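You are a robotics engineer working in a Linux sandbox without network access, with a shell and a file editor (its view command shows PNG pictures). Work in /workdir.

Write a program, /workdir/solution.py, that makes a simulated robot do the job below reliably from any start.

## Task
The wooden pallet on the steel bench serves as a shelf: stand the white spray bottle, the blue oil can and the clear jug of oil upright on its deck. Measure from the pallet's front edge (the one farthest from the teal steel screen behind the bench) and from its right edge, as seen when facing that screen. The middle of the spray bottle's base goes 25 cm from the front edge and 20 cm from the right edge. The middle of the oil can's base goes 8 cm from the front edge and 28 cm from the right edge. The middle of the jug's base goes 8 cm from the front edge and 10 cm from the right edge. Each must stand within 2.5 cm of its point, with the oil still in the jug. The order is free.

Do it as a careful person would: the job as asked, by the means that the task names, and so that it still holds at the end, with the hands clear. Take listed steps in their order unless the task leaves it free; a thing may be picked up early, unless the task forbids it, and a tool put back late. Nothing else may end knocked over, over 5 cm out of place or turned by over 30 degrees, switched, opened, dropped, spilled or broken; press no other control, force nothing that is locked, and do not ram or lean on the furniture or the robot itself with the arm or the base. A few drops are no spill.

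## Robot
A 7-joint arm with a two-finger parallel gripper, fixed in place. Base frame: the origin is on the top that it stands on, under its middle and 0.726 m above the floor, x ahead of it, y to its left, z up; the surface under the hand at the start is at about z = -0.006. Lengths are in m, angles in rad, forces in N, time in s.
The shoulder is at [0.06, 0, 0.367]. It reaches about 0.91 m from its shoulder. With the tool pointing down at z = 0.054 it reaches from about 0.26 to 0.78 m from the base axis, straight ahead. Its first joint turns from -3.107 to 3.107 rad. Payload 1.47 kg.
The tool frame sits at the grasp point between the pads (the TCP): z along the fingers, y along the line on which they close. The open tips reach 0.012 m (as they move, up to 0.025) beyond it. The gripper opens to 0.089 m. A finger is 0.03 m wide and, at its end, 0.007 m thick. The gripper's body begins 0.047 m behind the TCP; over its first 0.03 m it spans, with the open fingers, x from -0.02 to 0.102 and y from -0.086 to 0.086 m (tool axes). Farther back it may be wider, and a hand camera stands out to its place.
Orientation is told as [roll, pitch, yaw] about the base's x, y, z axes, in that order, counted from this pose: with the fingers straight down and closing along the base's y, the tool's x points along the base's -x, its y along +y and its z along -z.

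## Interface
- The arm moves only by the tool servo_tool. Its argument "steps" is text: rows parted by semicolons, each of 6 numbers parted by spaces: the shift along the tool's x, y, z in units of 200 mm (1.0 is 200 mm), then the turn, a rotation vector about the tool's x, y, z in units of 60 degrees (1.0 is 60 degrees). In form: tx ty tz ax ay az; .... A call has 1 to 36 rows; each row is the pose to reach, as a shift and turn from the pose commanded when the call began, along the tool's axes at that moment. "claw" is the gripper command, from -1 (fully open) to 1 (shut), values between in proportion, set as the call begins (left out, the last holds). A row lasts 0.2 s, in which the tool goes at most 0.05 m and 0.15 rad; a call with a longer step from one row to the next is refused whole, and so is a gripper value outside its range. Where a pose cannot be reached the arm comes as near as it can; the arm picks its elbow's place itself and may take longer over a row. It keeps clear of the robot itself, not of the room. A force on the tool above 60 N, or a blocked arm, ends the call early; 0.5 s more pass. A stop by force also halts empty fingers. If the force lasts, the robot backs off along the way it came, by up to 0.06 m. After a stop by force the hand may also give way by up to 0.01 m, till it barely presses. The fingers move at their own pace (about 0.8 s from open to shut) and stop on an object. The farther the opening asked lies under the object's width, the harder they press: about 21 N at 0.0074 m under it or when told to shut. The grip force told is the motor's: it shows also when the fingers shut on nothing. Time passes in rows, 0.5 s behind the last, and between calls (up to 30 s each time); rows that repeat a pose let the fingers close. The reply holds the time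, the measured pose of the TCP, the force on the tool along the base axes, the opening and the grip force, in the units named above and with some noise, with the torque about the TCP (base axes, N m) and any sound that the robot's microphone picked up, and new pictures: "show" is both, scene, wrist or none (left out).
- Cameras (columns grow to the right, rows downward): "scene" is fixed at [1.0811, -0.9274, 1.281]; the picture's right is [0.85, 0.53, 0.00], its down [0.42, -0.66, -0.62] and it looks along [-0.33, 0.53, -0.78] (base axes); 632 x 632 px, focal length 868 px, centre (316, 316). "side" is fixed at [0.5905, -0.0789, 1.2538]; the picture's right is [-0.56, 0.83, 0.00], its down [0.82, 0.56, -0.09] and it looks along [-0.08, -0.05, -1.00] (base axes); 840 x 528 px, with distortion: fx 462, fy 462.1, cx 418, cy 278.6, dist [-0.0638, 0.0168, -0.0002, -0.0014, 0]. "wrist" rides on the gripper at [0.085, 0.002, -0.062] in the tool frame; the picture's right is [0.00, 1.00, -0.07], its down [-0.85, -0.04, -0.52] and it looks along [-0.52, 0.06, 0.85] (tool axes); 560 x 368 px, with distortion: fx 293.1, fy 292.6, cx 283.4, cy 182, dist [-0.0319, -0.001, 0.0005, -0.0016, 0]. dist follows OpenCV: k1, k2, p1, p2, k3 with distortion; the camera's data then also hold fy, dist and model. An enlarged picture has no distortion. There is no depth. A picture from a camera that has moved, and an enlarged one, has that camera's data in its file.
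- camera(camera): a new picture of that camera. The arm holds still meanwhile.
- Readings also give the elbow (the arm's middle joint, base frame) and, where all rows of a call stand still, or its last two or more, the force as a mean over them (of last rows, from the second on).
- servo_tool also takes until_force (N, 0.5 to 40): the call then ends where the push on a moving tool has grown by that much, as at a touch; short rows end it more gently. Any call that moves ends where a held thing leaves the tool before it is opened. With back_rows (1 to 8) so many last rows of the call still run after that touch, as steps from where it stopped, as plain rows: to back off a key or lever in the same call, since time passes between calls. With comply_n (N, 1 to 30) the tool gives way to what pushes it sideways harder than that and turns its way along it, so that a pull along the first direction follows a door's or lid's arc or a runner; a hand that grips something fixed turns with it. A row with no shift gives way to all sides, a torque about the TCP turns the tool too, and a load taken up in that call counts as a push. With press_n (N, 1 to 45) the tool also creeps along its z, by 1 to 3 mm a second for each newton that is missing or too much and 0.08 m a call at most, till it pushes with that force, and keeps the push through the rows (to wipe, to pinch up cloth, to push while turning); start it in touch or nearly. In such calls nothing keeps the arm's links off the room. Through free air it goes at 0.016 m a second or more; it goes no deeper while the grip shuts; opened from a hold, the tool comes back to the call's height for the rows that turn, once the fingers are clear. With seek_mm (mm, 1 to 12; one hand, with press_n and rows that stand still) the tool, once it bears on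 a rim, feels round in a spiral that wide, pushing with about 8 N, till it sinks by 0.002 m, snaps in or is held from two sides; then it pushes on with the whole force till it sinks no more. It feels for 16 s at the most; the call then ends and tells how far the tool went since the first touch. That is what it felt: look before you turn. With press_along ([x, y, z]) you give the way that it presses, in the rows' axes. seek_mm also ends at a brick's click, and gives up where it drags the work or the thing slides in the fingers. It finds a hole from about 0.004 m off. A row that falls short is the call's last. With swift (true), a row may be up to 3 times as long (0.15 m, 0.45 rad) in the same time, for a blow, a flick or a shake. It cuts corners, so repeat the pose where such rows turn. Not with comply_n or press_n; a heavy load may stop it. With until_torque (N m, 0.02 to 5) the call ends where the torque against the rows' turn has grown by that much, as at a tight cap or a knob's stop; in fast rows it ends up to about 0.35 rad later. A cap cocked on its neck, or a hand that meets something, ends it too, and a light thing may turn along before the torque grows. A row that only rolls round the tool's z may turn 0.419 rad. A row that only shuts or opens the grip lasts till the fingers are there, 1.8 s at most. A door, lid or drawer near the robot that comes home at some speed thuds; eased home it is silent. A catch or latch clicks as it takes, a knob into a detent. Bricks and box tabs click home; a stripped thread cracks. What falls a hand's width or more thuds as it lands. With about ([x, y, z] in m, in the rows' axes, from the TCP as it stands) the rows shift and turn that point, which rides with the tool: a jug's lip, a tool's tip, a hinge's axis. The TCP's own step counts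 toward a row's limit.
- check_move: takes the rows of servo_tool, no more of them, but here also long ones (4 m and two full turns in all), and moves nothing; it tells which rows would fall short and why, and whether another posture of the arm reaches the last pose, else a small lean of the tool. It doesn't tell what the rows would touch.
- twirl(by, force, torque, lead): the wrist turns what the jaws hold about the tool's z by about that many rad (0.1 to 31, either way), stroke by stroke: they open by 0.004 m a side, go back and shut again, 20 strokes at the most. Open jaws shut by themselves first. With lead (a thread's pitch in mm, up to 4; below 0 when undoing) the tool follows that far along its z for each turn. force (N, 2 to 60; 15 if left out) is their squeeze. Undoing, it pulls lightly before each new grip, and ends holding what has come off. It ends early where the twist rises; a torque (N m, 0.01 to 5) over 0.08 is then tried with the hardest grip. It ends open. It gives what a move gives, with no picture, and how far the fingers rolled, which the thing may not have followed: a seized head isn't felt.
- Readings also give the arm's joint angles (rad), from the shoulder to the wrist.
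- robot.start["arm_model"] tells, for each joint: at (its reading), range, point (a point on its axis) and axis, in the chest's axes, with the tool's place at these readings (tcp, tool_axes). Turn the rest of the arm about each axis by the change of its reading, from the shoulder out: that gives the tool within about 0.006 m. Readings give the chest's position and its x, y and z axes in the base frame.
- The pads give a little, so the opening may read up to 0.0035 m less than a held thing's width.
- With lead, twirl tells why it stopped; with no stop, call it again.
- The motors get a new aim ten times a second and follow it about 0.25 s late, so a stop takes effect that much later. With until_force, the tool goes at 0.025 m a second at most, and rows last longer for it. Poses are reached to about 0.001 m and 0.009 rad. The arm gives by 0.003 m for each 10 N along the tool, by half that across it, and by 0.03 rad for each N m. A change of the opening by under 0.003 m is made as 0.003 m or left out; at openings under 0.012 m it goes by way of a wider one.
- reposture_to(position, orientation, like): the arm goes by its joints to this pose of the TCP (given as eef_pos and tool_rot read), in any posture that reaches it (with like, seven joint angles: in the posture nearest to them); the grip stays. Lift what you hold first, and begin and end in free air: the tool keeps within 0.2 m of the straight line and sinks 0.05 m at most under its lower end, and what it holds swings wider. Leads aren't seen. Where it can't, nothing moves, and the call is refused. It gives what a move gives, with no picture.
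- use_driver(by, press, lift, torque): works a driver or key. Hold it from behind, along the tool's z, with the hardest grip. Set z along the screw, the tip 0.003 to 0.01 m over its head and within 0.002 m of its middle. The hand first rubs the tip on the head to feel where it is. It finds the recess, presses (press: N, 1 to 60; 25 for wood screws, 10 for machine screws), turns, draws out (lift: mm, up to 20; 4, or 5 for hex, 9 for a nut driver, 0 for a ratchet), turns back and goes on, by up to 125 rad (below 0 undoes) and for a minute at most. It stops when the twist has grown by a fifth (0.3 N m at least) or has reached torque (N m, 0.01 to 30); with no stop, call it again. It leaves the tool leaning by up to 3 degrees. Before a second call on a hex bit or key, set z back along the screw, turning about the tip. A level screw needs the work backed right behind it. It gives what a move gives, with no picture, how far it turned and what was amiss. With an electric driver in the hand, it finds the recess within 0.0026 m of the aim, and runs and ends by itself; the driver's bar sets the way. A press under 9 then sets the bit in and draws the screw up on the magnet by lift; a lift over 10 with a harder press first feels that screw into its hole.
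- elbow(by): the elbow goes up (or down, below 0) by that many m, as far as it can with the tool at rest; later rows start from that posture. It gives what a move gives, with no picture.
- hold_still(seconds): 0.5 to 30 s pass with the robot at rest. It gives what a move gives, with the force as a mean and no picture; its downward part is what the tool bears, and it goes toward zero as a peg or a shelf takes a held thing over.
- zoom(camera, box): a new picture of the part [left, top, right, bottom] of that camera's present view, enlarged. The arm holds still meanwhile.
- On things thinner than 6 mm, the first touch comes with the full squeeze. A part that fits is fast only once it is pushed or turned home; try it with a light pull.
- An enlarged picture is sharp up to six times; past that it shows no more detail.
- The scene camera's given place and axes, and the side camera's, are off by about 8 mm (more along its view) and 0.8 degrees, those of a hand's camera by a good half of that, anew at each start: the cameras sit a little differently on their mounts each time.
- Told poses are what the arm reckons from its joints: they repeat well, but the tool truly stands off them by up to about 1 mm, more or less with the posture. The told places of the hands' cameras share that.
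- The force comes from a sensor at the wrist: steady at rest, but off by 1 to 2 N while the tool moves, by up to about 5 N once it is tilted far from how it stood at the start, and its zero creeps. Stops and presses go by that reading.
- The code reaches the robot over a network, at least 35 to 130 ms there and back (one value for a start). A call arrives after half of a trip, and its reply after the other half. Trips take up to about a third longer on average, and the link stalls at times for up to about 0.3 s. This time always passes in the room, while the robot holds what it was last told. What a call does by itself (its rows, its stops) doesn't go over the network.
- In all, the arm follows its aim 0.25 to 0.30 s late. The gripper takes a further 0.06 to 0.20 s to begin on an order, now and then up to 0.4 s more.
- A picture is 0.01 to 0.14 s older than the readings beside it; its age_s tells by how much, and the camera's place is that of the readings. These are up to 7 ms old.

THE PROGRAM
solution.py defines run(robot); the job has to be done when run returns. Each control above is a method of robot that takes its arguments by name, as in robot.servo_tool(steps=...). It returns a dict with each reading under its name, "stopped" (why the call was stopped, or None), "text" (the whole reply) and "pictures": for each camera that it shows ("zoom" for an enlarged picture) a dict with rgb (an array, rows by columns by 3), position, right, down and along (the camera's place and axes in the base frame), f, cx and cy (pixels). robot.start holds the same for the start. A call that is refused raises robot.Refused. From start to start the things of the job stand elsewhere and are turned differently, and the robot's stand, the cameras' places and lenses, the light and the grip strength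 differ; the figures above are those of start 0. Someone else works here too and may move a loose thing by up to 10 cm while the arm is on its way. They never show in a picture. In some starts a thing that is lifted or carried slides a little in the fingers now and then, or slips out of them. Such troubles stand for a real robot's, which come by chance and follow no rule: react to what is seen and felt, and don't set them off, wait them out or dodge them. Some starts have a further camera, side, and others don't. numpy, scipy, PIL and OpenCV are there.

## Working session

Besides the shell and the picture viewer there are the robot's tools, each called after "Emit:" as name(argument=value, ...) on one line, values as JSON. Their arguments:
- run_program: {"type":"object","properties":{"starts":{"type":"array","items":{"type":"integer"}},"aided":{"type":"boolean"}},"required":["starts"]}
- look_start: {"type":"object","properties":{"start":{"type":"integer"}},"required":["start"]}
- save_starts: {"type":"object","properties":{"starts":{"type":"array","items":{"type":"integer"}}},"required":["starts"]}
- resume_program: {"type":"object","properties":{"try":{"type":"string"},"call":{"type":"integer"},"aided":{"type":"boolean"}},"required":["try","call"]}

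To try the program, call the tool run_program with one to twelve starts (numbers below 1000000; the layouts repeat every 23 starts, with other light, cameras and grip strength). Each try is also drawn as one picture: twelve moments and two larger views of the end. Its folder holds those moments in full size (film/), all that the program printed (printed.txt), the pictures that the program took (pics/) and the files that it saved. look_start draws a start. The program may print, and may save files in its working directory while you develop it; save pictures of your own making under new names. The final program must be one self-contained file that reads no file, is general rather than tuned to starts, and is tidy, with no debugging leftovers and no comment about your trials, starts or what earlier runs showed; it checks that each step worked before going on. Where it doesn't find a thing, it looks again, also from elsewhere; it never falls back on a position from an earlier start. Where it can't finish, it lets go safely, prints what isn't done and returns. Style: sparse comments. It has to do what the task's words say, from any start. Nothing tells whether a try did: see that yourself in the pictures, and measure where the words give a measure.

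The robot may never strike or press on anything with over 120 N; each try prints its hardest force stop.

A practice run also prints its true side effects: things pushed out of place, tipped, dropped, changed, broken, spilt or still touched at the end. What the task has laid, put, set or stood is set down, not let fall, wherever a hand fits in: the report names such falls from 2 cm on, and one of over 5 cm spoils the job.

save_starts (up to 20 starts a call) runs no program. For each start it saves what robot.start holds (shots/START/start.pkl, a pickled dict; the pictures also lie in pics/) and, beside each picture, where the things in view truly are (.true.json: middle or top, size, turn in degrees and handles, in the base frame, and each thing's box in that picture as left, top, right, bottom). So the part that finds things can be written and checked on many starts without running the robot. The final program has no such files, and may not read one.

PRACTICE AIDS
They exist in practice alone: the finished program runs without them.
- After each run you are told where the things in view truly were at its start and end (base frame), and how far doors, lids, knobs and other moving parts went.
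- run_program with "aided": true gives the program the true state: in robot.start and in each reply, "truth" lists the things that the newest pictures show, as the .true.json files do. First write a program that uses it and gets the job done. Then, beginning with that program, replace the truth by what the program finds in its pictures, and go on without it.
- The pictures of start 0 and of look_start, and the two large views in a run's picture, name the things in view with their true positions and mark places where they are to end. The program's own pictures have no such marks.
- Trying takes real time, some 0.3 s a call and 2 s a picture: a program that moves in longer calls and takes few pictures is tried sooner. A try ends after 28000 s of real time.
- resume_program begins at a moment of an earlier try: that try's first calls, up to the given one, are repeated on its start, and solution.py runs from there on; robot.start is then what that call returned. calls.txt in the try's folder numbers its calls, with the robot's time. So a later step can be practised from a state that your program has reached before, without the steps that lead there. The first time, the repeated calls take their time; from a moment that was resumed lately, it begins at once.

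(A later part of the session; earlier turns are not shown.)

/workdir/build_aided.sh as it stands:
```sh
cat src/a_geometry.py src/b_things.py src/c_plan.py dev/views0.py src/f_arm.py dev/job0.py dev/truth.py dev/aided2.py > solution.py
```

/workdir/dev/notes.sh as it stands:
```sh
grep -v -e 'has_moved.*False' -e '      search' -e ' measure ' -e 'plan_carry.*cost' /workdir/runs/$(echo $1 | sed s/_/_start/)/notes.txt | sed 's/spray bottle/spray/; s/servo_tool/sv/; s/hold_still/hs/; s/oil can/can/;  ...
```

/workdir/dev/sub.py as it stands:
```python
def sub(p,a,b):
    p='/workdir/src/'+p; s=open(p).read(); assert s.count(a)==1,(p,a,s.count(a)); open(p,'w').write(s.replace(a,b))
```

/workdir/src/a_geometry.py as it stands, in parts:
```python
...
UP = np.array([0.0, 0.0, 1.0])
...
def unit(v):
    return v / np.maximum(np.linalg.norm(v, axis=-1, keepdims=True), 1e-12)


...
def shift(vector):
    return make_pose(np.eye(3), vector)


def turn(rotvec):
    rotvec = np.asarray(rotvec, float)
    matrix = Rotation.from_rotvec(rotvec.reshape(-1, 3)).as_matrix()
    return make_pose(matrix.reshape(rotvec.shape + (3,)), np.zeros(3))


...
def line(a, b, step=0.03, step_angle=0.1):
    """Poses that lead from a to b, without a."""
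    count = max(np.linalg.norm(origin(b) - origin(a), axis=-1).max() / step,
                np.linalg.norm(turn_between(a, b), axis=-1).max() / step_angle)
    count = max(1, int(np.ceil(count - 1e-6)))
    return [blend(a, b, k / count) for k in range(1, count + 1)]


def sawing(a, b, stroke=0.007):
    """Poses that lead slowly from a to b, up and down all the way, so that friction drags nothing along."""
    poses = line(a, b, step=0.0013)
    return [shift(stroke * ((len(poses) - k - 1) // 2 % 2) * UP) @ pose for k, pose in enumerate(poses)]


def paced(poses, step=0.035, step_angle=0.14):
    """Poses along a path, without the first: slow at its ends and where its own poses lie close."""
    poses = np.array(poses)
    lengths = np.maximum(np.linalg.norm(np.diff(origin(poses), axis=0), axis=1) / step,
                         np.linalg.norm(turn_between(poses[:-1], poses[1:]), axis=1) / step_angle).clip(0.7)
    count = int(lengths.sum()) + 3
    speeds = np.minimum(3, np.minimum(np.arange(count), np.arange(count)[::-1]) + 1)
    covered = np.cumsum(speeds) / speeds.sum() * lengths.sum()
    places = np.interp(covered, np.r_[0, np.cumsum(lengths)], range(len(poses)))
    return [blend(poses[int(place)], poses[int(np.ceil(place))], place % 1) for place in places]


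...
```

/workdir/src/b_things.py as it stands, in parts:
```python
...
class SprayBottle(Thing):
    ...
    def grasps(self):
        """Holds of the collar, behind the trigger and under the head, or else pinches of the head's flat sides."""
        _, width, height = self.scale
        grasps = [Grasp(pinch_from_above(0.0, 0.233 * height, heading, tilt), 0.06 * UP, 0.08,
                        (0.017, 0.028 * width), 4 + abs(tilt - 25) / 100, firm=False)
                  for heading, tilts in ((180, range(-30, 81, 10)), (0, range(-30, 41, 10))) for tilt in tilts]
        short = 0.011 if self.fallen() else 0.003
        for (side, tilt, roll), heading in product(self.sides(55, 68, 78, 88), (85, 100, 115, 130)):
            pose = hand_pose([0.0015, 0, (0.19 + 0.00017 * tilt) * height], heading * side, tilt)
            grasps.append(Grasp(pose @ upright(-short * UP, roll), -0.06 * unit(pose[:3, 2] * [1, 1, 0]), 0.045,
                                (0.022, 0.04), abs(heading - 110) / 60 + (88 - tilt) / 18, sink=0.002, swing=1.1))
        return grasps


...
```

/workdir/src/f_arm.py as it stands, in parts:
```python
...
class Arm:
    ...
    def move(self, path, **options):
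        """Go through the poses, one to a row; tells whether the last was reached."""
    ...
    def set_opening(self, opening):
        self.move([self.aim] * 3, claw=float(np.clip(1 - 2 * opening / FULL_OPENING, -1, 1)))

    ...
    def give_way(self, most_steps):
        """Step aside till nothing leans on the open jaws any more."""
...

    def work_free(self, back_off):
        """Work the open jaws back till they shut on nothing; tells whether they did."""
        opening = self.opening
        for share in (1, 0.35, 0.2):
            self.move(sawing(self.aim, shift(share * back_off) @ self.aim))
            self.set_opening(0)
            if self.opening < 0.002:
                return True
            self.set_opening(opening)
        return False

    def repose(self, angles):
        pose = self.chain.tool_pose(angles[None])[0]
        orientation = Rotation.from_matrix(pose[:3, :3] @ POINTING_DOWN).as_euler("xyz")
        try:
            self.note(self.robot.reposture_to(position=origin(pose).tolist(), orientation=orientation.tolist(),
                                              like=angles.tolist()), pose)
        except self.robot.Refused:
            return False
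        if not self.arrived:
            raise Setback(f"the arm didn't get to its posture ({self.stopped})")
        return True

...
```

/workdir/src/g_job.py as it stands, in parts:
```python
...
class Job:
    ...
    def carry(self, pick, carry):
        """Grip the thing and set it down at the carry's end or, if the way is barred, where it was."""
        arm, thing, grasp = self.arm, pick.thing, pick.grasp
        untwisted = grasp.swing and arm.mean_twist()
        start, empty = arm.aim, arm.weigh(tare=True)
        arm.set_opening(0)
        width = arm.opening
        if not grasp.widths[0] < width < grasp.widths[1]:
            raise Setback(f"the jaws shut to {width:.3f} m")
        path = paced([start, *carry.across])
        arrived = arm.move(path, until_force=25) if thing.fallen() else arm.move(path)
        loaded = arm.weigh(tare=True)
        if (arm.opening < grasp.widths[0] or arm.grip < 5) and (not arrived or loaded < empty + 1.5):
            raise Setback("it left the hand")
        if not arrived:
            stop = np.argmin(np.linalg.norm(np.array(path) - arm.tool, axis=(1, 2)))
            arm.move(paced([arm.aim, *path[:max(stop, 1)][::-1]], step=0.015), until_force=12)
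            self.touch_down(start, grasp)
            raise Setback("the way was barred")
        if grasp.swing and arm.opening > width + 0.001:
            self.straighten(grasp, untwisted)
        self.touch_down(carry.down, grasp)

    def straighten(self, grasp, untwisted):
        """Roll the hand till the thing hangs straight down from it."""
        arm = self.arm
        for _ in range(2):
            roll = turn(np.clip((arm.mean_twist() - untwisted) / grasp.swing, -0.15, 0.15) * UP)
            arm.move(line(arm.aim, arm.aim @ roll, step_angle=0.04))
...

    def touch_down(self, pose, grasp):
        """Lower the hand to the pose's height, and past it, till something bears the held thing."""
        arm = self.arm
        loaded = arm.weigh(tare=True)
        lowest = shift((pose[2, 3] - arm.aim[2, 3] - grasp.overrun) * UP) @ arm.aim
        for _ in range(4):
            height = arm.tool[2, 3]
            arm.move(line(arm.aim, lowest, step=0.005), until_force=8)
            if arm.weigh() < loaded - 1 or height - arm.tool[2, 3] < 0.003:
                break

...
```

```bash
cd /workdir && cat runs/036_start2322/notes.txt | sed 's/pitch.roll//; s/  */ /g; s/\. / /g; s/\.\]/]/g'
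```

```text
== 115 78 -3 4 0
down [-2.8 3.5] head 115 collar [2 0 9] base [ 10 -14 2] F [ 0.6 0.2 -4 ]
gave [-0.2 -0.4] head 114 collar [13 -2 14] base [ 11 -15 -0] F [-0.3 0 0.2]
back [-0.2 -0.4] head 114 collar [37 -2 14] base [ 11 -14 -0] F [-0 -0.1 0.2]
back [-0.2 -0.4] head 114 collar [74 -2 14] base [ 11 -14 -0] F [-0.2 0 0.3]
== 115 78 -3 4 0.005
down [-3.2 4.2] head 114 collar [ 4 1 11] base [ 12 -16 3] F [ 0.9 -0.1 -4.3]
gave [0 0.1] head 115 collar [15 -6 15] base [ 11 -15 0] F [-0.1 -0 -0.1]
back [0 0.1] head 115 collar [39 -5 15] base [ 11 -15 0] F [0.1 0.4 0 ]
back [0 0.1] head 115 collar [76 -5 15] base [ 11 -15 0] F [ 0.1 0.1 -0 ]
== 115 78 -3 -4 0
down [-2.8 -4.2] head 117 collar [ 5 -1 9] base [11 14 4] F [ 0.9 0.5 -4.2]
gave [-0.2 -0.4] head 117 collar [16 3 15] base [11 15 -0] F [ 0.1 -0.1 0.1]
back [-0.2 -0.4] head 117 collar [39 2 15] base [11 15 -0] F [0.1 0 0.2]
back [-0.2 -0.4] head 117 collar [76 2 14] base [11 15 -0] F [0.1 0 0 ]
== 115 78 -3 -4 0.005
down [-2.7 -4.1] head 116 collar [ 3 -1 11] base [ 9 14 3] F [ 1.1 0.1 -4.7]
gave [-0.2 -0.4] head 115 collar [14 6 15] base [ 9 14 -0] F [-0.1 -0.2 0 ]
back [-0.2 -0.4] head 115 collar [38 5 15] base [ 9 14 -0] F [ 0 -0 0.1]
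back [-0.2 -0.4] head 115 collar [74 5 15] base [ 9 14 -0] F [-0.1 0 -0 ]
== 100 68 -3 4 0
down [-3 3.3] head 99 collar [ 4 1 13] base [ 11 -13 2] F [ 0.8 -0.4 -4.2]
gave [-0.1 -0.5] head 99 collar [15 -0 16] base [ 10 -12 -0] F [-0.2 -0.1 -0.1]
back [-0.1 -0.5] head 99 collar [38 0 15] base [ 10 -12 -0] F [-0.2 -0 -0.2]
back [-0.1 -0.5] head 99 collar [74 1 15] base [ 10 -12 -0] F [-0.3 0.1 -0.1]
== 100 68 -3 4 0.005
down [-3.5 3.5] head 99 collar [ 4 1 12] base [ 13 -14 3] F [ 1 -0.1 -4.3]
gave [-0 -0] head 99 collar [17 -6 17] base [ 13 -15 -0] F [-0.6 -0.2 -2.5]
back [-0 -0] head 99 collar [41 -5 16] base [ 13 -15 -0] F [-0 -0.1 0.1]
back [-0 -0] head 99 collar [77 -4 16] base [ 13 -15 -0] F [0 0 0]
== 100 68 -3 -4 0
down [-2.6 -4.2] head 102 collar [ 3 -1 13] base [ 9 14 4] F [ 0.9 0.7 -3.6]
gave [-0 -0] head 102 collar [14 3 16] base [10 14 -0] F [-0.1 -0.2 0.2]
back [-0 -0] head 102 collar [38 2 16] base [10 14 -0] F [ 0 -0.2 0 ]
back [-0 -0] head 102 collar [73 2 16] base [10 14 -0] F [ 0 -0.1 0.1]
== 100 68 -3 -4 0.005
down [-3.3 -4.6] head 101 collar [ 3 -1 12] base [12 14 4] F [ 0.7 0.5 -3.7]
gave [-0 -0.1] head 101 collar [15 3 16] base [12 13 -0] F [-0.1 0.1 -0.1]
back [-0 -0.1] head 101 collar [39 2 16] base [12 13 -0] F [-0.3 -0 -0.1]
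back [-0 -0.1] head 101 collar [76 1 16] base [12 13 -0] F [-0.2 -0.1 -0 ]
== 115 78 3 4 0
down [2.9 3.7] head 114 collar [ 5 2 12] base [-10 -14 4] F [ 0 -0 -4.1]
gave [0 0] head 115 collar [-5 7 15] base [-10 -15 0] F [-0.1 0.5 -0.2]
back [-0.2 -0.4] head 115 collar [18 4 14] base [ -9 -13 -0] F [-0.1 0.1 0.3]
back [-0.2 -0.4] head 115 collar [54 4 13] base [ -9 -13 -0] F [-0.2 0.1 -0 ]
== 115 78 3 4 0.005
down [3 3.7] head 115 collar [3 1 8] base [-12 -14 4] F [-0.5 0.1 -4.3]
gave [0 0] head 116 collar [-9 6 14] base [-12 -14 0] F [-0.1 0 -0 ]
back [0 0] head 118 collar [15 7 14] base [-12 -14 0] F [-0.3 0.1 0.1]
back [0 0] head 118 collar [51 7 14] base [-12 -14 0] F [-0.4 0.1 -0.1]
== 115 78 3 -4 0
down [ 2.9 -4.6] head 116 collar [ 5 -0 11] base [-10 15 3] F [ 0.8 0.3 -4 ]
gave [-0.2 -0.4] head 116 collar [-5 6 14] base [-8 15 -0] F [-0.2 -0.2 0 ]
back [-0.2 -0.4] head 116 collar [18 5 14] base [-8 15 -0] F [-0.3 -0.2 0.2]
back [-0.2 -0.4] head 116 collar [55 5 14] base [-8 15 -0] F [-0 -0.1 -0 ]
== 115 78 3 -4 0.005
down [ 2.9 -4.6] head 116 collar [ 4 -1 10] base [-10 15 2] F [-0 -0 -4]
gave [-0.2 -0.4] head 116 collar [-7 5 14] base [-9 14 -0] F [-0.2 0.1 0.1]
back [-0.2 -0.4] head 116 collar [18 4 14] base [-9 14 -0] F [-0.3 0.1 0.1]
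back [-0.2 -0.4] head 116 collar [53 4 14] base [-9 14 -0] F [-0.3 -0.2 0 ]
== 100 68 3 4 0
down [2.9 3.8] head 98 collar [ 3 1 12] base [-11 -14 3] F [ 0.6 -0.5 -4 ]
gave [-0 -0] head 98 collar [-7 3 15] base [-11 -14 -0] F [ 0.3 0.2 -0.2]
back [-0 -0] head 98 collar [17 4 15] base [-11 -14 -0] F [ 0.2 0.3 -0 ]
back [-0 -0] head 98 collar [53 6 15] base [-11 -14 -0] F [ 0.1 0 -0.2]
== 100 68 3 4 0.005
down [2.3 4 ] head 98 collar [ 5 1 11] base [ -9 -15 3] F [ 0.7 -0.4 -3.9]
gave [-0.1 -0.5] head 98 collar [-5 2 16] base [ -9 -14 -0] F [ 0.2 -0.1 0.2]
back [-0.1 -0.5] head 98 collar [18 3 16] base [ -9 -14 -0] F [ 0 -0.1 0.2]
back [-0.1 -0.5] head 98 collar [54 4 15] base [ -9 -14 -0] F [ 0.3 -0.1 0.1]
== 100 68 3 -4 0
down [ 2.5 -4.6] head 102 collar [ 2 -1 13] base [-10 15 4] F [ 0.6 0.9 -3.9]
gave [-0 -0.1] head 101 collar [-7 5 16] base [-10 15 -0] F [-0.2 -0.3 -0.6]
back [-0 -0.1] head 101 collar [17 4 15] base [-10 15 -0] F [ 0 -0.1 -0.2]
back [-0 -0.1] head 101 collar [53 2 15] base [-10 15 -0] F [-0.1 0 -0.1]
== 100 68 3 -4 0.005
down [9.1 3.6] head 96 collar [3 0 1] base [-34 -16 5] F [ 0.3 -0.4 -4.5]
gave [6.4 0.6] head 92 collar [-5 0 17] base [-32 -17 3] F [-0.3 -0.3 0 ]
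back [-0 -0.2] head 95 collar [-6 1 16] base [-33 -17 -0] F [ 0 -0.1 0.2]
back [-0 -0.2] head 95 collar [30 -0 15] base [-33 -17 -0] F [-0.2 -0.2 0.2]
== 115 78 7 4 0
down [7.2 3.3] head 114 collar [ 5 1 10] base [-26 -12 5] F [ 0.2 0 -4.3]
gave [ 2.8 -0.8] head 111 collar [-11 7 16] base [-25 -14 1] F [-0.6 0 -0.1]
back [-0.1 -0.3] head 111 collar [ 2 6 15] base [-26 -15 -0] F [ 0.2 0.1 -0.2]
back [-0.1 -0.3] head 110 collar [38 7 14] base [-25 -15 -0] F [ 0.4 -0.1 -0.1]
== 115 78 7 4 0.005
down [6.6 3.6] head 114 collar [ 5 1 10] base [-23 -14 5] F [-0.1 0.3 -4.4]
gave [5.1 0.2] head 114 collar [-1 2 17] base [-24 -16 2] F [-0.8 -0.2 -0.3]
back [-0.2 -0.4] head 113 collar [ 4 5 15] base [-23 -15 -0] F [-0.1 0.2 -0 ]
back [-0.2 -0.4] head 113 collar [39 6 15] base [-23 -15 -0] F [-0.1 0.2 -0.3]
== 115 78 7 -4 0
down [ 3 -4.1] head 118 collar [ 6 -1 9] base [-9 13 3] F [ 0.2 -0.3 -4.1]
gave [-0.2 -0.4] head 118 collar [-7 7 14] base [-11 13 -0] F [-0.2 0.7 -0.9]
back [-0.2 -0.4] head 117 collar [17 3 13] base [-11 13 -0] F [ 0.1 -0.1 -0.2]
back [-0.2 -0.4] head 117 collar [52 3 14] base [-11 13 -0] F [ 0.2 -0.2 0 ]
== 115 78 7 -4 0.005
down [ 6.7 -4.5] head 117 collar [ 5 -1 10] base [-24 15 3] F [ 0.5 0.7 -4 ]
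gave [ 3.2 -1.4] head 117 collar [-9 6 15] base [-24 14 2] F [-0.6 -0.2 -0.4]
back [0 0] head 118 collar [-4 6 14] base [-32 7 0] F [ 0.1 -0 0.2]
back [0 0] head 119 collar [31 5 14] base [-32 7 0] F [ 0 -0.1 0.2]
== 100 68 7 4 0
down [6.8 3.3] head 98 collar [ 5 2 11] base [-24 -12 5] F [ 0.5 -0.5 -3.8]
gave [ 3.4 -0.5] head 97 collar [-8 1 16] base [-23 -15 1] F [-0.3 0.2 -0.6]
back [-0 -0.3] head 96 collar [ 4 2 15] base [-23 -15 -0] F [0.2 0.1 0.1]
back [-0 -0.3] head 96 collar [40 4 16] base [-23 -15 -0] F [0.2 0.2 0.1]
== 100 68 7 4 0.005
down [5.8 4.6] head 97 collar [6 1 8] base [-18 -18 5] F [-0 0.1 -7.2]
gave [ 2.2 -0.7] head 93 collar [-5 2 16] base [-16 -16 1] F [-0.6 -0.4 -0.3]
back [-0 -0.2] head 92 collar [10 1 15] base [-17 -20 -0] F [0.1 0.1 0.2]
back [-0 -0.2] head 92 collar [46 2 15] base [-17 -20 -0] F [0.1 0 0 ]
== 100 68 7 -4 0
down [ 6.6 -4.8] head 102 collar [ 5 -1 12] base [-22 16 4] F [ 0.3 0.5 -3.8]
gave [ 4.2 -2 ] head 102 collar [-4 6 17] base [-23 16 2] F [-0.2 0.3 -0 ]
back [-0 -0.1] head 101 collar [ 5 5 15] base [-22 16 -0] F [-0 -0.1 0 ]
back [-0 -0.1] head 101 collar [40 3 15] base [-22 16 -0] F [ 0.2 0 -0.1]
== 100 68 7 -4 0.005
down [ 7.2 -4.8] head 102 collar [ 5 -1 11] base [-26 16 4] F [-0.1 0.4 -4 ]
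gave [ 3.9 -0.7] head 102 collar [-6 6 17] base [-25 15 2] F [-0.5 -0.1 -1.1]
back [-0 -0.2] head 94 collar [ 3 3 15] base [-25 6 -0] F [-0.1 0.2 0 ]
back [-0 -0.2] head 94 collar [38 2 15] base [-25 6 -0] F [-0.2 -0 0.1]
```

```bash
cd /workdir && python3 - <<'E'
exec(open('dev/sub.py').read())
s=open('src/a_geometry.py').read()
a=s.index('def sawing'); b=s.index('def paced'); open('src/a_geometry.py','w').write(s[:a]+s[b:])
sub('b_things.py','sink=0.002, swing','sink=0.005, swing')
s=open('src/f_arm.py').read()
a=s.index('    def work_free'); b=s.index('    def repose')
s=s[:a]+'''    def work_free(self, back_off):
        """Draw the open jaws off a neck by steps, giving way as it leans on them; tells whether it stayed behind."""
        opening = self.opening
        for steps in (5, 2):
            for _ in range(steps):
                self.move(line(self.aim, shift(back_off / 5) @ self.aim, step=0.004))
                self.give_way(3)
            self.set_opening(0)
            width = self.opening
            self.set_opening(opening)
            if not 0.002 < width < 0.026:
                break
        return width < 0.026

'''+s[b:]
open('src/f_arm.py','w').write(s)
sub('g_job.py','''        self.touch_down(carry.down, grasp)

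''','''        self.touch_down(carry.down, grasp)
        slid = arm.tool[2, 3] - carry.down[2, 3]
        if grasp.swing and slid > 0.005:
            self.swing_foot_out(grasp, min(16 * (slid - 0.004), 0.09))
            self.touch_down(carry.down, grasp)

''')
sub('g_job.py','''    def touch_down(''','''    def swing_foot_out(self, grasp, angle):
        """Right a bottle that has slid down onto its head, and so hangs with its foot toward the hand."""
        arm = self.arm
        lifted = shift(0.012 * UP) @ arm.aim
        pitch = turn(angle * unit(np.cross(lifted[:3, 2], UP)) @ lifted[:3, :3])
        if arm.move(line(arm.aim, lifted, step=0.006) + line(lifted, lifted @ pitch, step_angle=0.03), until_force=15):
            grasp.pose = grasp.pose @ pitch

    def touch_down(''')
E
awk 'length>120' src/*.py; sh build.sh dev/trace.py
```

```text
(no output)
```

Emit:
run_program(starts=[2322,2319,2320,1029])

```text
start 2322: the program ran to its end; ended at 391 s after 209 calls; force stops 0; side effects: none; picture: runs/037_start2322/film.png
truly, at the start (base frame, m): spray bottle middle [0.2, 0.364, 0.129], turned -137.0 degrees; front of the pallet top [0.769, 0.252, 0.124], turned -133.0 degrees; oil can middle [0.495, 0.559, 0.086], turned -37.0 degrees; oil jug middle [0.349, 0.171, 0.067], turned -139.0 degrees; spray bottle trigger middle [0.227, 0.389, 0.22], turned to -0.0 degrees (shut 0.0, open 20.0); steel sleeve middle [0.457, 0.055, 0.064], turned 76.0 degrees; steel sleeve middle [0.472, 0.031, 0.07], turned 23.0 degrees
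truly, at the end (base frame, m): spray bottle middle [0.808, 0.196, 0.259], turned 149.0 degrees; front of the pallet top [0.769, 0.252, 0.124], turned -133.0 degrees; oil can middle [0.724, 0.396, 0.216], turned -70.0 degrees; oil jug middle [0.601, 0.234, 0.197], turned -148.0 degrees; spray bottle trigger middle [0.839, 0.177, 0.35], turned to -0.0 degrees (shut 0.0, open 20.0); lined carton right flap middle [0.921, 0.366, 0.231], turned to 256.0 degrees (shut 0.0, open 256.0); lined carton near flap middle [0.837, 0.624, 0.269], turned to 186.0 degrees (shut 0.0, open 186.0); paper wrapper middle [0.866, 0.5, 0.16], its own corners [[0.847, 0.454, 0.161], [0.9, 0.532, 0.161], [0.886, 0.546, 0.154], [0.827, 0.47, 0.154]], 29% lying open; paper wrapper middle [0.853, 0.51, 0.14], its own corners [[0.872, 0.555, 0.144], [0.817, 0.478, 0.143], [0.835, 0.463, 0.133], [0.892, 0.54, 0.134]], 30% lying open; paper wrapper middle [0.89, 0.482, 0.16], its own corners [[0.91, 0.527, 0.165], [0.855, 0.45, 0.165], [0.87, 0.436, 0.152], [0.929, 0.512, 0.152]], 28% lying open; paper wrapper middle [0.88, 0.489, 0.14], its own corners [[0.861, 0.443, 0.144], [0.917, 0.521, 0.144], [0.898, 0.536, 0.132], [0.842, 0.458, 0.134]], 29% lying open; paper wrapper middle [0.903, 0.473, 0.14], its own corners [[0.922, 0.518, 0.144], [0.866, 0.441, 0.144], [0.884, 0.426, 0.133], [0.941, 0.503, 0.134]], 28% lying open; loose paper wrapper middle [0.653, 0.482, 0.004], its own corners [[0.667, 0.53, -0.001], [0.618, 0.447, -0.002], [0.648, 0.429, -0.006], [0.697, 0.512, -0.003]], 38% lying open; paper wrapper middle [0.939, 0.444, 0.16], its own corners [[0.92, 0.399, 0.162], [0.973, 0.477, 0.162], [0.959, 0.491, 0.155], [0.9, 0.414, 0.154]], 28% lying open; paper wrapper middle [0.928, 0.453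, 0.14], its own corners [[0.909, 0.407, 0.145], [0.964, 0.485, 0.145], [0.948, 0.499, 0.132], [0.891, 0.421, 0.133]], 29% lying open; paper wrapper middle [0.963, 0.427, 0.16], its own corners [[0.983, 0.472, 0.164], [0.929, 0.395, 0.163], [0.943, 0.381, 0.15], [1.002, 0.456, 0.152]], 29% lying open
truly, parts that move: spray bottle trigger turns from 0 (shut) to 20 (open) degrees: -0 at the start, -0 to -0 on the way, -0 at the end; flapped carton left flap turns from 0 (shut) to 130 (open) degrees: 130 at the start, 130 to 130 on the way, 130 at the end; flapped carton right flap turns from 0 (shut) to 178 (open) degrees: 178 at the start, 178 to 178 on the way, 178 at the end; lined carton right flap turns from 0 (shut) to 256 (open) degrees: 256 at the start, 256 to 256 on the way, 256 at the end; lined carton near flap turns from 0 (shut) to 186 (open) degrees: 186 at the start, 186 to 186 on the way, 186 at the end; small carton near flap turns from 0 (shut) to 172 (open) degrees: 172 at the start, 172 to 172 on the way, 172 at the end
The spray bottle stands 1 mm from its point.
The oil can stands 3 mm from its point.
The jug stands 3 mm from its point.

start 2319: the program ran to its end; ended at 504 s after 232 calls; force stops 0; side effects: none; picture: runs/037_start2319/film.png
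truly, at the start (base frame, m): spray bottle middle [0.483, -0.434, 0.126], turned 138.0 degrees; front of the pallet top [0.131, -0.704, 0.122], turned 135.0 degrees; oil can middle [0.598, -0.614, 0.08], turned -138.0 degrees; oil jug middle [0.209, -0.395, 0.064], turned 134.0 degrees; steel sleeve middle [-0.069, -0.465, 0.072], turned 174.0 degrees; steel sleeve middle [-0.078, -0.413, 0.082], turned 111.0 degrees; steel sleeve middle [-0.05, -0.483, 0.058], turned -105.0 degrees; steel sleeve middle [-0.02, -0.413, 0.067], turned -84.0 degrees; steel sleeve middle [-0.094, -0.519, 0.062], turned 150.0 degrees; steel sleeve middle [0.007, -0.407, 0.061], turned -30.0 degrees; rusty steel sleeve middle [-0.127, -0.403, 0.084], turned 125.0 degrees; steel sleeve middle [-0.107, -0.487, 0.057], turned 156.0 degrees; steel sleeve middle [-0.068, -0.414, 0.06], turned -112.0 degrees; steel sleeve middle [-0.054, -0.429, 0.042], turned -117.0 degrees; steel sleeve middle [-0.021, -0.418, 0.039], turned -104.0 degrees; steel sleeve middle [-0.071, -0.48, 0.033], turned 171.0 degrees
truly, at the end (base frame, m): spray bottle middle [0.076, -0.742, 0.256], turned 95.0 degrees; front of the pallet top [0.131, -0.704, 0.122], turned 135.0 degrees; oil can middle [0.225, -0.674, 0.21], turned 7.0 degrees; oil jug middle [0.117, -0.536, 0.194], turned 120.0 degrees; spray bottle trigger middle [0.079, -0.779, 0.347], turned to -0.0 degrees (shut 0.0, open 20.0); lined carton right flap middle [0.241, -0.86, 0.229], turned to 256.0 degrees (shut 0.0, open 256.0); paper wrapper middle [0.376, -0.808, 0.157], its own corners [[0.331, -0.788, 0.158], [0.407, -0.843, 0.158], [0.421, -0.83, 0.151], [0.347, -0.768, 0.151]], 29% lying open; paper wrapper middle [0.386, -0.796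, 0.137], its own corners [[0.431, -0.816, 0.141], [0.355, -0.759, 0.141], [0.34, -0.777, 0.13], [0.415, -0.836, 0.131]], 30% lying open; lined carton near flap middle [0.501, -0.783, 0.267], turned to 186.0 degrees (shut 0.0, open 186.0); paper wrapper middle [0.358, -0.832, 0.158], its own corners [[0.402, -0.854, 0.162], [0.326, -0.796, 0.162], [0.312, -0.811, 0.149], [0.386, -0.871, 0.149]], 28% lying open; paper wrapper middle [0.365, -0.822, 0.137], its own corners [[0.319, -0.802, 0.141], [0.395, -0.86, 0.141], [0.411, -0.842, 0.129], [0.335, -0.783, 0.131]], 29% lying open; paper wrapper middle [0.348, -0.844, 0.137], its own corners [[0.393, -0.865, 0.141], [0.317, -0.807, 0.141], [0.301, -0.825, 0.13], [0.377, -0.884, 0.132]], 28% lying open; paper wrapper middle [0.318, -0.88, 0.157], its own corners [[0.273, -0.859, 0.159], [0.35, -0.914, 0.159], [0.364, -0.901, 0.152], [0.29, -0.84, 0.152]], 28% lying open; paper wrapper middle [0.327, -0.869, 0.137], its own corners [[0.282, -0.848, 0.143], [0.358, -0.906, 0.142], [0.372, -0.89, 0.129], [0.297, -0.831, 0.13]], 29% lying open; loose paper wrapper middle [0.364, -0.595, 0.001], its own corners [[0.412, -0.611, -0.004], [0.33, -0.559, -0.005], [0.312, -0.588, -0.008], [0.393, -0.64, -0.006]], 38% lying open; paper wrapper middle [0.3, -0.904, 0.157], its own corners [[0.345, -0.925, 0.161], [0.269, -0.868, 0.16], [0.255, -0.882, 0.147], [0.328, -0.943, 0.149]], 29% lying open
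truly, parts that move: spray bottle trigger turns from 0 (shut) to 20 (open) degrees: -0 at the start, -0 to -0 on the way, -0 at the end; lined carton near flap turns from 0 (shut) to 186 (open) degrees: 186 at the start, 186 to 186 on the way, 186 at the end; lined carton right flap turns from 0 (shut) to 256 (open) degrees: 256 at the start, 256 to 256 on the way, 256 at the end; waste carton right flap turns from 0 (shut) to 174 (open) degrees: 174 at the start, 174 to 174 on the way, 174 at the end
oil can: it left the hand
The spray bottle stands 0 mm from its point.
The oil can stands 3 mm from its point.
The jug stands 2 mm from its point.

start 2320: the program ran to its end; ended at 300 s after 149 calls; force stops 0; side effects: none; picture: runs/037_start2320/film.png
truly, at the start (base frame, m): spray bottle middle [0.652, 0.285, 0.129], turned -138.0 degrees; front of the pallet top [0.867, 0.179, 0.124], turned -139.0 degrees; oil can middle [0.598, 0.567, 0.082], turned -47.0 degrees; oil jug middle [0.337, 0.094, 0.066], turned -142.0 degrees; flapped carton left flap middle [0.475, -0.217, 0.122], turned to 130.0 degrees (shut 0.0, open 130.0); crumpled plastic bag middle [0.387, -0.289, 0.116]; flapped carton near flap middle [0.305, -0.157, 0.087], turned to 186.0 degrees (shut 0.0, open 186.0); rusty steel sleeve middle [0.563, -0.038, 0.086], turned -169.0 degrees; steel sleeve middle [0.602, -0.155, 0.056], turned -52.0 degrees; steel sleeve middle [0.533, -0.024, 0.06], turned 36.0 degrees; steel sleeve middle [0.592, 0.002, 0.084], turned 177.0 degrees; flapped carton right flap middle [0.303, -0.346, 0.1], turned to 178.0 degrees (shut 0.0, open 178.0); steel sleeve middle [0.578, -0.094, 0.046], turned -51.0 degrees; steel sleeve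 middle [0.614, -0.098, 0.053], turned -58.0 degrees; steel sleeve middle [0.559, -0.007, 0.06], turned -18.0 degrees
truly, at the end (base frame, m): spray bottle middle [0.905, 0.116, 0.259], turned -122.0 degrees; front of the pallet top [0.867, 0.179, 0.124], turned -139.0 degrees; oil can middle [0.833, 0.323, 0.212], turned -69.0 degrees; oil jug middle [0.701, 0.169, 0.196], turned -131.0 degrees; spray bottle trigger middle [0.925, 0.147, 0.349], turned to -0.0 degrees (shut 0.0, open 20.0); lined carton right flap middle [1.031, 0.275, 0.231], turned to 256.0 degrees (shut 0.0, open 256.0); paper wrapper middle [0.99, 0.414, 0.159], its own corners [[0.966, 0.371, 0.161], [1.027, 0.442, 0.16], [1.015, 0.458, 0.153], [0.948, 0.389, 0.153]], 29% lying open; lined carton near flap middle [0.974, 0.541, 0.269], turned to 186.0 degrees (shut 0.0, open 186.0); paper wrapper middle [0.978, 0.425, 0.139], its own corners [[1.002, 0.468, 0.143], [0.939, 0.398, 0.143], [0.955, 0.38, 0.132], [1.02, 0.451, 0.133]], 30% lying open; paper wrapper middle [1.012, 0.394, 0.16], its own corners [[1.037, 0.436, 0.164], [0.974, 0.365, 0.164], [0.987, 0.35, 0.152], [1.054, 0.419, 0.151]], 28% lying open; paper wrapper middle [1.003, 0.402, 0.139], its own corners [[0.979, 0.358, 0.143], [1.043, 0.429, 0.143], [1.026, 0.446, 0.131], [0.962, 0.375, 0.134]], 29% lying open; paper wrapper middle [1.023, 0.383, 0.139], its own corners [[1.047, 0.426, 0.143], [0.984, 0.355, 0.143], [1.0, 0.338, 0.132], [1.065, 0.409, 0.134]], 28% lying open; paper wrapper middle [1.057, 0.351, 0.159], its own corners [[1.033, 0.308, 0.161], [1.093, 0.38, 0.161], [1.081, 0.395, 0.154], [1.015, 0.326, 0.154]], 28% lying open; paper wrapper middle [1.047, 0.361, 0.139], its own corners [[1.022, 0.318, 0.145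], [1.086, 0.389, 0.144], [1.071, 0.404, 0.132], [1.006, 0.333, 0.132]], 29% lying open; loose paper wrapper middle [0.776, 0.419, 0.003], its own corners [[0.795, 0.465, -0.002], [0.738, 0.388, -0.003], [0.765, 0.367, -0.006], [0.823, 0.444, -0.004]], 38% lying open; paper wrapper middle [1.079, 0.331, 0.159], its own corners [[1.104, 0.374, 0.163], [1.041, 0.303, 0.162], [1.054, 0.288, 0.149], [1.121, 0.356, 0.151]], 29% lying open
truly, parts that move: flapped carton left flap turns from 0 (shut) to 130 (open) degrees: 130 at the start, 130 to 130 on the way, 130 at the end; flapped carton near flap turns from 0 (shut) to 186 (open) degrees: 186 at the start, 186 to 186 on the way, 186 at the end; flapped carton right flap turns from 0 (shut) to 178 (open) degrees: 178 at the start, 178 to 178 on the way, 178 at the end; spray bottle trigger turns from 0 (shut) to 20 (open) degrees: -0 at the start, -0 to -0 on the way, -0 at the end; lined carton near flap turns from 0 (shut) to 186 (open) degrees: 186 at the start, 186 to 186 on the way, 186 at the end; lined carton right flap turns from 0 (shut) to 256 (open) degrees: 256 at the start, 256 to 256 on the way, 256 at the end
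The spray bottle stands 8 mm from its point.
The oil can stands 4 mm from its point.
The jug stands 1 mm from its point.

start 1029: the program ran to its end; ended at 567 s after 240 calls; force stops 0; side effects: oil can tipped; picture: runs/037_start1029/film.png
truly, at the start (base frame, m): spray bottle middle [0.181, -0.162, 0.131], turned -97.0 degrees; front of the pallet top [0.408, -0.063, 0.126], turned -97.0 degrees; oil can middle [0.075, 0.356, 0.083], turned -2.0 degrees; oil jug middle [0.04, -0.405, 0.069], turned -97.0 degrees; spray bottle trigger middle [0.185, -0.126, 0.221], turned to -0.0 degrees (shut 0.0, open 20.0); steel sleeve middle [0.377, -0.397, 0.077], turned -67.0 degrees; steel sleeve middle [0.336, -0.431, 0.087], turned -130.0 degrees; steel sleeve middle [0.437, -0.393, 0.067], turned -91.0 degrees; steel sleeve middle [0.383, -0.372, 0.062], turned 14.0 degrees; flat cardboard box middle [0.758, -0.185, 0.256], turned -103.0 degrees; steel sleeve middle [0.308, -0.38, 0.071], turned 35.0 degrees; rusty steel sleeve middle [0.351, -0.478, 0.089], turned -116.0 degrees; steel sleeve middle [0.415, -0.421, 0.061], turned -85.0 degrees; steel sleeve middle [0.289, -0.359, 0.066], turned 89.0 degrees; steel sleeve middle [0.332, -0.422, 0.064], turned 7.0 degrees; steel sleeve middle [0.448, -0.42, 0.051], turned 31.0 degrees
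truly, at the end (base frame, m): spray bottle middle [0.473, -0.081, 0.261], turned -40.0 degrees; front of the pallet top [0.408, -0.063, 0.126], turned -97.0 degrees; oil can middle [-0.045, 0.254, 0.04], turned -60.0 degrees; oil jug middle [0.305, -0.166, 0.199], turned 2.0 degrees; lined carton near flap middle [0.243, 0.277, 0.271], turned to 186.0 degrees (shut 0.0, open 186.0); paper wrapper middle [0.324, 0.295, 0.142], its own corners [[0.312, 0.343, 0.144], [0.313, 0.248, 0.144], [0.338, 0.247, 0.135], [0.337, 0.343, 0.139]], 29% lying open; paper wrapper middle [0.324, 0.194, 0.141], its own corners [[0.313, 0.242, 0.146], [0.314, 0.147, 0.145], [0.338, 0.146, 0.135], [0.337, 0.242, 0.136]], 30% lying open; paper wrapper middle [0.34, 0.194, 0.162], its own corners [[0.352, 0.145, 0.163], [0.348, 0.24, 0.163], [0.329, 0.243, 0.156], [0.326, 0.147, 0.156]], 29% lying open; paper wrapper middle [0.369, 0.292, 0.162], its own corners [[0.36, 0.34, 0.169], [0.361, 0.245, 0.168], [0.378, 0.243, 0.152], [0.38, 0.34, 0.155]], 28% lying open; paper wrapper middle [0.358, 0.295, 0.141], its own corners [[0.368, 0.246, 0.147], [0.367, 0.342, 0.147], [0.346, 0.343, 0.134], [0.346, 0.247, 0.134]], 29% lying open; paper wrapper middle [0.366, 0.361, 0.142], its own corners [[0.414, 0.371, 0.149], [0.318, 0.37, 0.149], [0.317, 0.35, 0.134], [0.413, 0.35, 0.135]], 29% lying open; paper wrapper middle [0.366, 0.39, 0.142], its own corners [[0.317, 0.378, 0.144], [0.412, 0.38, 0.144], [0.414, 0.404, 0.135], [0.318, 0.403, 0.139]], 28% lying open; paper wrapper middle [0.37, 0.194, 0.162], its own corners [[0.36, 0.242, 0.167], [0.361, 0.147, 0.167], [0.381, 0.145, 0.154], [0.384, 0.241, 0.154]], 28% lying open; paper wrapper middle [0.358, 0.194, 0.141], its own corners [[0.37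, 0.145, 0.146], [0.369, 0.241, 0.146], [0.345, 0.242, 0.134], [0.346, 0.146, 0.136]], 29% lying open; paper wrapper middle [0.385, 0.294, 0.141], its own corners [[0.373, 0.343, 0.144], [0.374, 0.247, 0.144], [0.4, 0.246, 0.136], [0.399, 0.342, 0.137]], 29% lying open; paper wrapper middle [0.402, 0.294, 0.162], its own corners [[0.414, 0.246, 0.163], [0.409, 0.34, 0.163], [0.39, 0.343, 0.157], [0.388, 0.247, 0.157]], 28% lying open
truly, parts that move: spray bottle trigger turns from 0 (shut) to 20 (open) degrees: -0 at the start, -0 to -0 on the way, -0 at the end; lined carton right flap turns from 0 (shut) to 256 (open) degrees: 256 at the start, 256 to 256 on the way, 256 at the end; lined carton far flap turns from 0 (shut) to 152 (open) degrees: 152 at the start, 152 to 152 on the way, 152 at the end; lined carton left flap turns from 0 (shut) to 178 (open) degrees: 178 at the start, 178 to 178 on the way, 178 at the end; lined carton near flap turns from 0 (shut) to 186 (open) degrees: 186 at the start, 186 to 186 on the way, 186 at the end; flapped carton near flap turns from 0 (shut) to 186 (open) degrees: 186 at the start, 186 to 186 on the way, 186 at the end; waste carton right flap turns from 0 (shut) to 174 (open) degrees: 174 at the start, 174 to 174 on the way, 174 at the end; small carton near flap turns from 0 (shut) to 172 (open) degrees: 172 at the start, 172 to 172 on the way, 172 at the end
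oil can: it left the hand
oil can: it left the hand
oil can: it left the hand
The spray bottle stands 3 mm from its point.
Not done: the oil can doesn't stand on its point.
The jug stands 2 mm from its point.
```

```bash
cd /workdir && rm -rf dev/src_v037 && cp -r src dev/src_v037; sh dev/notes.sh 037_1029 | grep -v ' hs ' | grep -E ' can|STOPPED|HEARD' | grep -v 'approach' | cut -c1-160; echo; sh dev/notes.sh 037_2319 | grep -v ' hs ' | grep -E ' can|HEARD|left' | grep -v 'approach' | cut -c1-160
```

```text
 29.1 search can #8 -> at [ 0.1 0.357 -0.003] yaw -3 lean 0 s [1. 1.] q 0.64
 29.1 search can #8 -> at [ 0.096 0.348 -0.047] yaw -3 lean 1 s [1. 1.] q 0.67
 96.9 search can #16 -> at [ 0.099 0.355 -0.003] yaw -2 lean 0 s [0.94 1.05] q 0.84
 96.9 search can #16 -> at [ 0.098 0.353 -0.013] yaw -3 lean 1 s [1. 1.] q 0.57
 150.1 STOPPED stopped in row 7: the force on the tool changed by as much as was asked; the commanded pos
 155.1 STOPPED stopped in row 5: the force on the tool changed by as much as was asked; the commanded pos
 191.7 plan_carry can #23 -> None
 191.7 plan_carry can #23 -> None
 191.7 plan_carry can #23 -> None
 191.7 plan_carry can #23 -> None
 191.7 plan_carry can #23 -> None
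 191.7 plan_carry can #23 -> None
 191.7 plan_carry can #23 -> None
 191.7 plan can #23 -> cost 8.82 [-0.01 0. 0.148] [ 0. 0. -1.]
 230.7 carry can sv [0.0878, 0.3551, 0.1443] w 0.0093 g 27.6 F [-0.5, -0.6, 0.5] M [0.08, -0.09, -0.01]
 232.0 STOPPED stopped in row 5: the held thing left the tool; the commanded pose is now the measured one
 232.0 carry can sv [0.0883, 0.3546, 0.2532] w 0.0 g 22.6 F [-0.3, -0.5, 0.1] M [0.07, -0.07, -0.01]
 233.1 carry can RAISED Setback('it left the hand')
 235.0 let_go can sv [0.0881, 0.3549, 0.2531] w 0.0704 g 0.1 F [-0.8, -0.1, 0.5] M [0.03, -0.12, -0.02]
 237.7 let_go can sv [0.0882, 0.3544, 0.3224] w 0.0704 g 0.0 F [-0.9, -0.2, 0.2] M [0.04, -0.15, -0.01]
 247.3 search can #28 -> at [ 0.092 0.352 -0.003] yaw -7 lean 0 s [0.93 1.05] q 0.88
 247.3 search can #28 -> at [ 0.092 0.352 -0.003] yaw -7 lean 0 s [0.94 1.05] q 0.87
 272.5 plan_carry can #32 -> None
 272.5 plan_carry can #32 -> None
 272.5 plan_carry can #32 -> None
 272.5 plan_carry can #32 -> None
 272.5 plan_carry can #32 -> None
 272.5 plan_carry can #32 -> None
 272.5 plan_carry can #32 -> None
 272.5 plan can #32 -> cost 8.86 [-0.01 0. 0.147] [ 0. 0. -1.]
 314.7 carry can sv [0.082, 0.3533, 0.1441] w 0.0093 g 28.4 F [-0.8, 0.2, 0.5] M [0.02, -0.14, 0.01]
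 316.4 STOPPED stopped in row 6: the held thing left the tool; the commanded pose is now the measured one
 316.4 carry can sv [0.0816, 0.3536, 0.3125] w 0.0 g 23.3 F [-0.8, -0.2, 0.3] M [0.05, -0.13, -0.01]
 317.4 carry can RAISED Setback('it left the hand')
 319.2 let_go can sv [0.0816, 0.3537, 0.3124] w 0.0701 g 0.1 F [-0.8, -0.3, 0.2] M [0.05, -0.14, -0.01]
 321.1 let_go can sv [0.082, 0.3532, 0.3824] w 0.0701 g 0.2 F [-0.7, -0.4, 0.1] M [0.06, -0.13, -0.01]
 330.6 search can #37 -> at [ 0.091 0.355 -0.003] yaw -8 lean 0 s [0.94 1.05] q 0.85
 330.6 search can #37 -> at [ 0.091 0.355 -0.003] yaw -8 lean 0 s [0.93 1.05] q 0.86
 356.7 plan_carry can #41 -> None
 356.7 plan_carry can #41 -> None
 356.7 plan_carry can #41 -> None
 356.7 plan_carry can #41 -> None
 356.7 plan_carry can #41 -> None
 356.7 plan_carry can #41 -> None
 356.7 plan_carry can #41 -> None
 356.7 plan can #41 -> cost 11.84 [-0.009 0. 0.15 ] [-0.174 0. -0.985]
 400.0 carry can sv [0.0826, 0.357, 0.1471] w 0.0093 g 27.6 F [-1.2, -0.4, 0.6] M [0.01, -0.19, 0.0]
 402.2 STOPPED stopped in row 8: the held thing left the tool; the commanded pose is now the measured one
 402.2 HEARD thud
 402.2 carry can sv [0.083, 0.3569, 0.3671] w 0.0 g 22.7 F [-1.1, 0.2, 0.5] M [0.0, -0.21, 0.0]
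 403.2 carry can RAISED Setback('it left the hand')
 405.9 let_go can sv [0.0824, 0.3562, 0.367] w 0.0701 g 0.0 F [-1.0, 0.2, 0.4] M [-0.01, -0.19, 0.01]
 407.9 let_go can sv [0.0825, 0.3566, 0.4373] w 0.0701 g 0.0 F [-1.1, 0.3, 0.4] M [-0.04, -0.2, 0.01]
 416.0 search can #46 -> at [ 0.01 0.252 -0.003] yaw 58 lean 0 s [1.01 1.01] q 0.28
 416.0 search can #46 -> at [0.041 0.274 0.038] yaw -60 lean 91 s [0.94 1.05] q 0.72
 423.8 search can #47 -> at [ 0.019 0.253 -0.003] yaw -170 lean 0 s [0.96 1.01] q 0.23
 423.8 search can #47 -> at [0.04 0.262 0.006] yaw 130 lean 95 s [0.94 1.05] q 0.67
 427.3 search can #48 -> at [ 0.02 0.253 -0.003] yaw -170 lean 0 s [0.97 1.02] q 0.20
 427.3 search can #48 -> at [0.038 0.261 0.003] yaw 132 lean 95 s [0.94 1.05] q 0.71
 453.8 plan_carry can #52 -> None
 453.8 plan_carry can #52 -> None
 453.8 plan_carry can #52 -> None
 453.8 plan_carry can #52 -> None
 453.8 plan_carry can #52 -> None
 453.8 plan_carry can #52 -> None
 453.8 plan_carry can #52 -> None
 453.8 plan_carry can #52 -> None
 453.8 plan_carry can #52 -> None
 453.8 plan_carry can #52 -> None
 453.8 plan_carry can #52 -> None
 453.8 plan can #52 -> None
 509.8 STOPPED stopped in row 7: the force on the tool changed by as much as was asked; the commanded pos
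 524.0 plan_carry can #57 -> None
 524.0 plan_carry can #57 -> None
 524.0 plan_carry can #57 -> None
 524.0 plan_carry can #57 -> None
 524.0 plan_carry can #57 -> None
 524.0 plan_carry can #57 -> None
 524.0 plan_carry can #57 -> None
 524.0 plan_carry can #57 -> None
 524.0 plan_carry can #57 -> None
 524.0 plan_carry can #57 -> None
 524.0 plan_carry can #57 -> None
 524.0 plan can #57 -> None
 567.1 search can #60 -> at [ 0.005 0.26 -0.003] yaw -142 lean 0 s [1.01 0.96] q 0.22
 567.1 search can #60 -> at [0.039 0.261 0.002] yaw 129 lean 94 s [0.94 1.05] q 0.68
 567.1 plan_carry can #60 -> None
 567.1 plan_carry can #60 -> None
 567.1 plan_carry can #60 -> None
 567.1 plan_carry can #60 -> None
 567.1 plan_carry can #60 -> None
 567.1 plan_carry can #60 -> None
 567.1 plan_carry can #60 -> None
 567.1 plan_carry can #60 -> None
 567.1 plan_carry can #60 -> None
 567.1 plan_carry can #60 -> None
 567.1 plan_carry can #60 -> None
 567.1 plan can #60 -> None

 29.9 search can #8 -> at [ 0.578 -0.63 -0.01 ] yaw -137 lean 0 s [1. 1.] q 0.66
 29.9 search can #8 -> at [ 0.58 -0.634 -0.012] yaw -138 lean 1 s [1. 1.] q 0.70
 79.4 search can #12 -> at [ 0.579 -0.633 -0.01 ] yaw -137 lean 0 s [0.95 1. ] q 0.90
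 79.4 search can #12 -> at [ 0.577 -0.635 -0.015] yaw -138 lean 1 s [1. 1.] q 0.86
 168.1 plan_carry can #19 -> None
 168.1 plan_carry can #19 -> None
 168.1 plan_carry can #19 -> None
 168.1 plan_carry can #19 -> None
 168.1 plan_carry can #19 -> None
 168.1 plan_carry can #19 -> None
 168.1 plan_carry can #19 -> None
 168.1 plan_carry can #19 -> None
 168.1 plan_carry can #19 -> None
 168.1 plan_carry can #19 -> None
 168.1 plan_carry can #19 -> None
 168.1 plan_carry can #19 -> None
 168.1 plan can #19 -> cost 11.71 [-0.013 -0.004 0.145] [ 0.22 0.94 -0.262] ASIDE
 215.5 carry can sv [0.5868, -0.6211, 0.1364] w 0.0105 g 27.5 F [0.4, 1.8, 1.6] M [0.04, -0.39, 0.01]
 217.8 carry can sv [0.5867, -0.5724, 0.1468] w 0.0105 g 27.4 F [-0.6, 0.7, -4.8] M [-0.08, -0.12, 0.04]
 224.6 let_go can sv [0.5874, -0.5726, 0.1365] w 0.0399 g 0.1 F [-0.8, 0.8, -0.6] M [-0.11, -0.05, 0.05]
 226.4 let_go can sv [0.5665, -0.518, 0.1515] w 0.0399 g 0.1 F [-0.3, 0.9, -0.9] M [-0.16, -0.05, -0.01]
 240.6 search can #24 -> at [ 0.569 -0.586 -0.01 ] yaw -146 lean 0 s [0.97 0.99] q 0.89
 240.6 search can #24 -> at [ 0.569 -0.586 -0.007] yaw -146 lean 0 s [0.95 1. ] q 0.95
 240.6 plan can #24 -> cost 3.13 [ 0.06 -0.005 0.064] [ 0. 0.766 -0.643]
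 262.2 carry can sv [0.5168, -0.6158, 0.0542] w 0.0036 g 26.0 F [-0.4, 0.9, -0.3] M [-0.16, -0.12, -0.01]
 264.0 STOPPED stopped in row 7: the held thing left the tool; the commanded pose is now the measured one
 264.0 carry can sv [0.3894, -0.5888, 0.0968] w 0.0 g 22.6 F [-0.4, 0.2, -0.3] M [-0.08, -0.05, 0.0]
 265.1 carry can RAISED Setback('it left the hand')
 266.7 let_go can sv [0.3896, -0.5889, 0.0965] w 0.0159 g 0.2 F [-0.3, 0.9, -0.7] M [-0.16, -0.06, -0.03]
 268.5 let_go can sv [0.3896, -0.5905, 0.0728] w 0.0159 g 0.0 F [-0.4, 0.6, -0.3] M [-0.11, -0.04, -0.01]
 271.3 let_go can sv [0.3697, -0.5556, 0.1016] w 0.0159 g 0.0 F [-0.4, 0.8, -0.4] M [-0.12, -0.05, -0.01]
 283.1 search can #29 -> at [ 0.525 -0.562 -0.01 ] yaw -41 lean 0 s [0.96 0.99] q 0.82
 283.1 search can #29 -> at [ 0.525 -0.562 -0.009] yaw -41 lean 1 s [0.97 0.99] q 0.87
 294.3 search can #31 -> at [ 0.524 -0.562 -0.01 ] yaw -41 lean 0 s [0.96 0.99] q 0.84
 294.3 search can #31 -> at [ 0.525 -0.562 -0.009] yaw -41 lean 0 s [0.96 0.99] q 0.87
 319.3 plan_carry can #35 -> None
 319.3 plan can #35 -> cost 7.80 [-0.013 0. 0.155] [ 0.342 -0. -0.94 ] ASIDE
 359.1 carry can sv [0.5153, -0.5534, 0.1448] w 0.0087 g 28.2 F [0.6, 1.2, -0.3] M [-0.1, -0.01, 0.01]
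 361.9 carry can sv [0.4869, -0.5318, 0.157] w 0.0087 g 28.0 F [0.4, 0.3, -5.2] M [-0.04, 0.07, -0.01]
 368.7 let_go can sv [0.4871, -0.5311, 0.145] w 0.0696 g 0.0 F [0.0, 0.2, -0.6] M [-0.03, -0.04, -0.02]
 370.7 let_go can sv [0.487, -0.5316, 0.2146] w 0.0696 g 0.1 F [0.3, 0.4, -1.0] M [-0.05, 0.0, -0.02]
 382.6 search can #40 -> at [ 0.498 -0.528 -0.01 ] yaw 17 lean 0 s [0.97 0.99] q 0.88
 382.6 search can #40 -> at [ 0.498 -0.528 -0.008] yaw 17 lean 0 s [0.96 0.99] q 0.90
 382.6 plan can #40 -> cost 1.71 [0.06 0.005 0.065] [ 0. -0.866 -0.5 ]
 406.9 carry can sv [0.5548, -0.5043, 0.0552] w 0.0033 g 25.3 F [0.0, 1.2, -0.1] M [-0.11, 0.09, 0.0]
 410.7 carry can sv [0.3107, -0.6612, 0.2161] w 0.0033 g 25.1 F [-0.5, 1.0, -3.8] M [-0.04, -0.25, 0.02]
 420.2 let_go can sv [0.3109, -0.6607, 0.1902] w 0.0159 g 0.0 F [-0.6, 1.1, -0.1] M [-0.09, -0.04, 0.05]
 421.2 let_go can sv [0.3107, -0.6603, 0.1831] w 0.0159 g 0.1 F [-0.3, 0.9, 0.2] M [-0.05, -0.01, 0.01]
 424.0 let_go can sv [0.3029, -0.6169, 0.2078] w 0.0159 g 0.0 F [-0.2, 1.2, -0.1] M [-0.1, -0.01, 0.0]
 436.6 search can #45 -> at [ 0.252 -0.672 0.12 ] yaw 6 lean 0 s [0.96 0.99] q 0.78
 436.6 search can #45 -> at [ 0.252 -0.672 0.12 ] yaw 6 lean 0 s [0.97 0.99] q 0.78
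 504.1 search can #54 -> at [ 0.252 -0.672 0.12 ] yaw 6 lean 0 s [0.97 0.99] q 0.75
 504.1 search can #54 -> at [ 0.252 -0.672 0.122] yaw 7 lean 0 s [0.96 0.99] q 0.79
```

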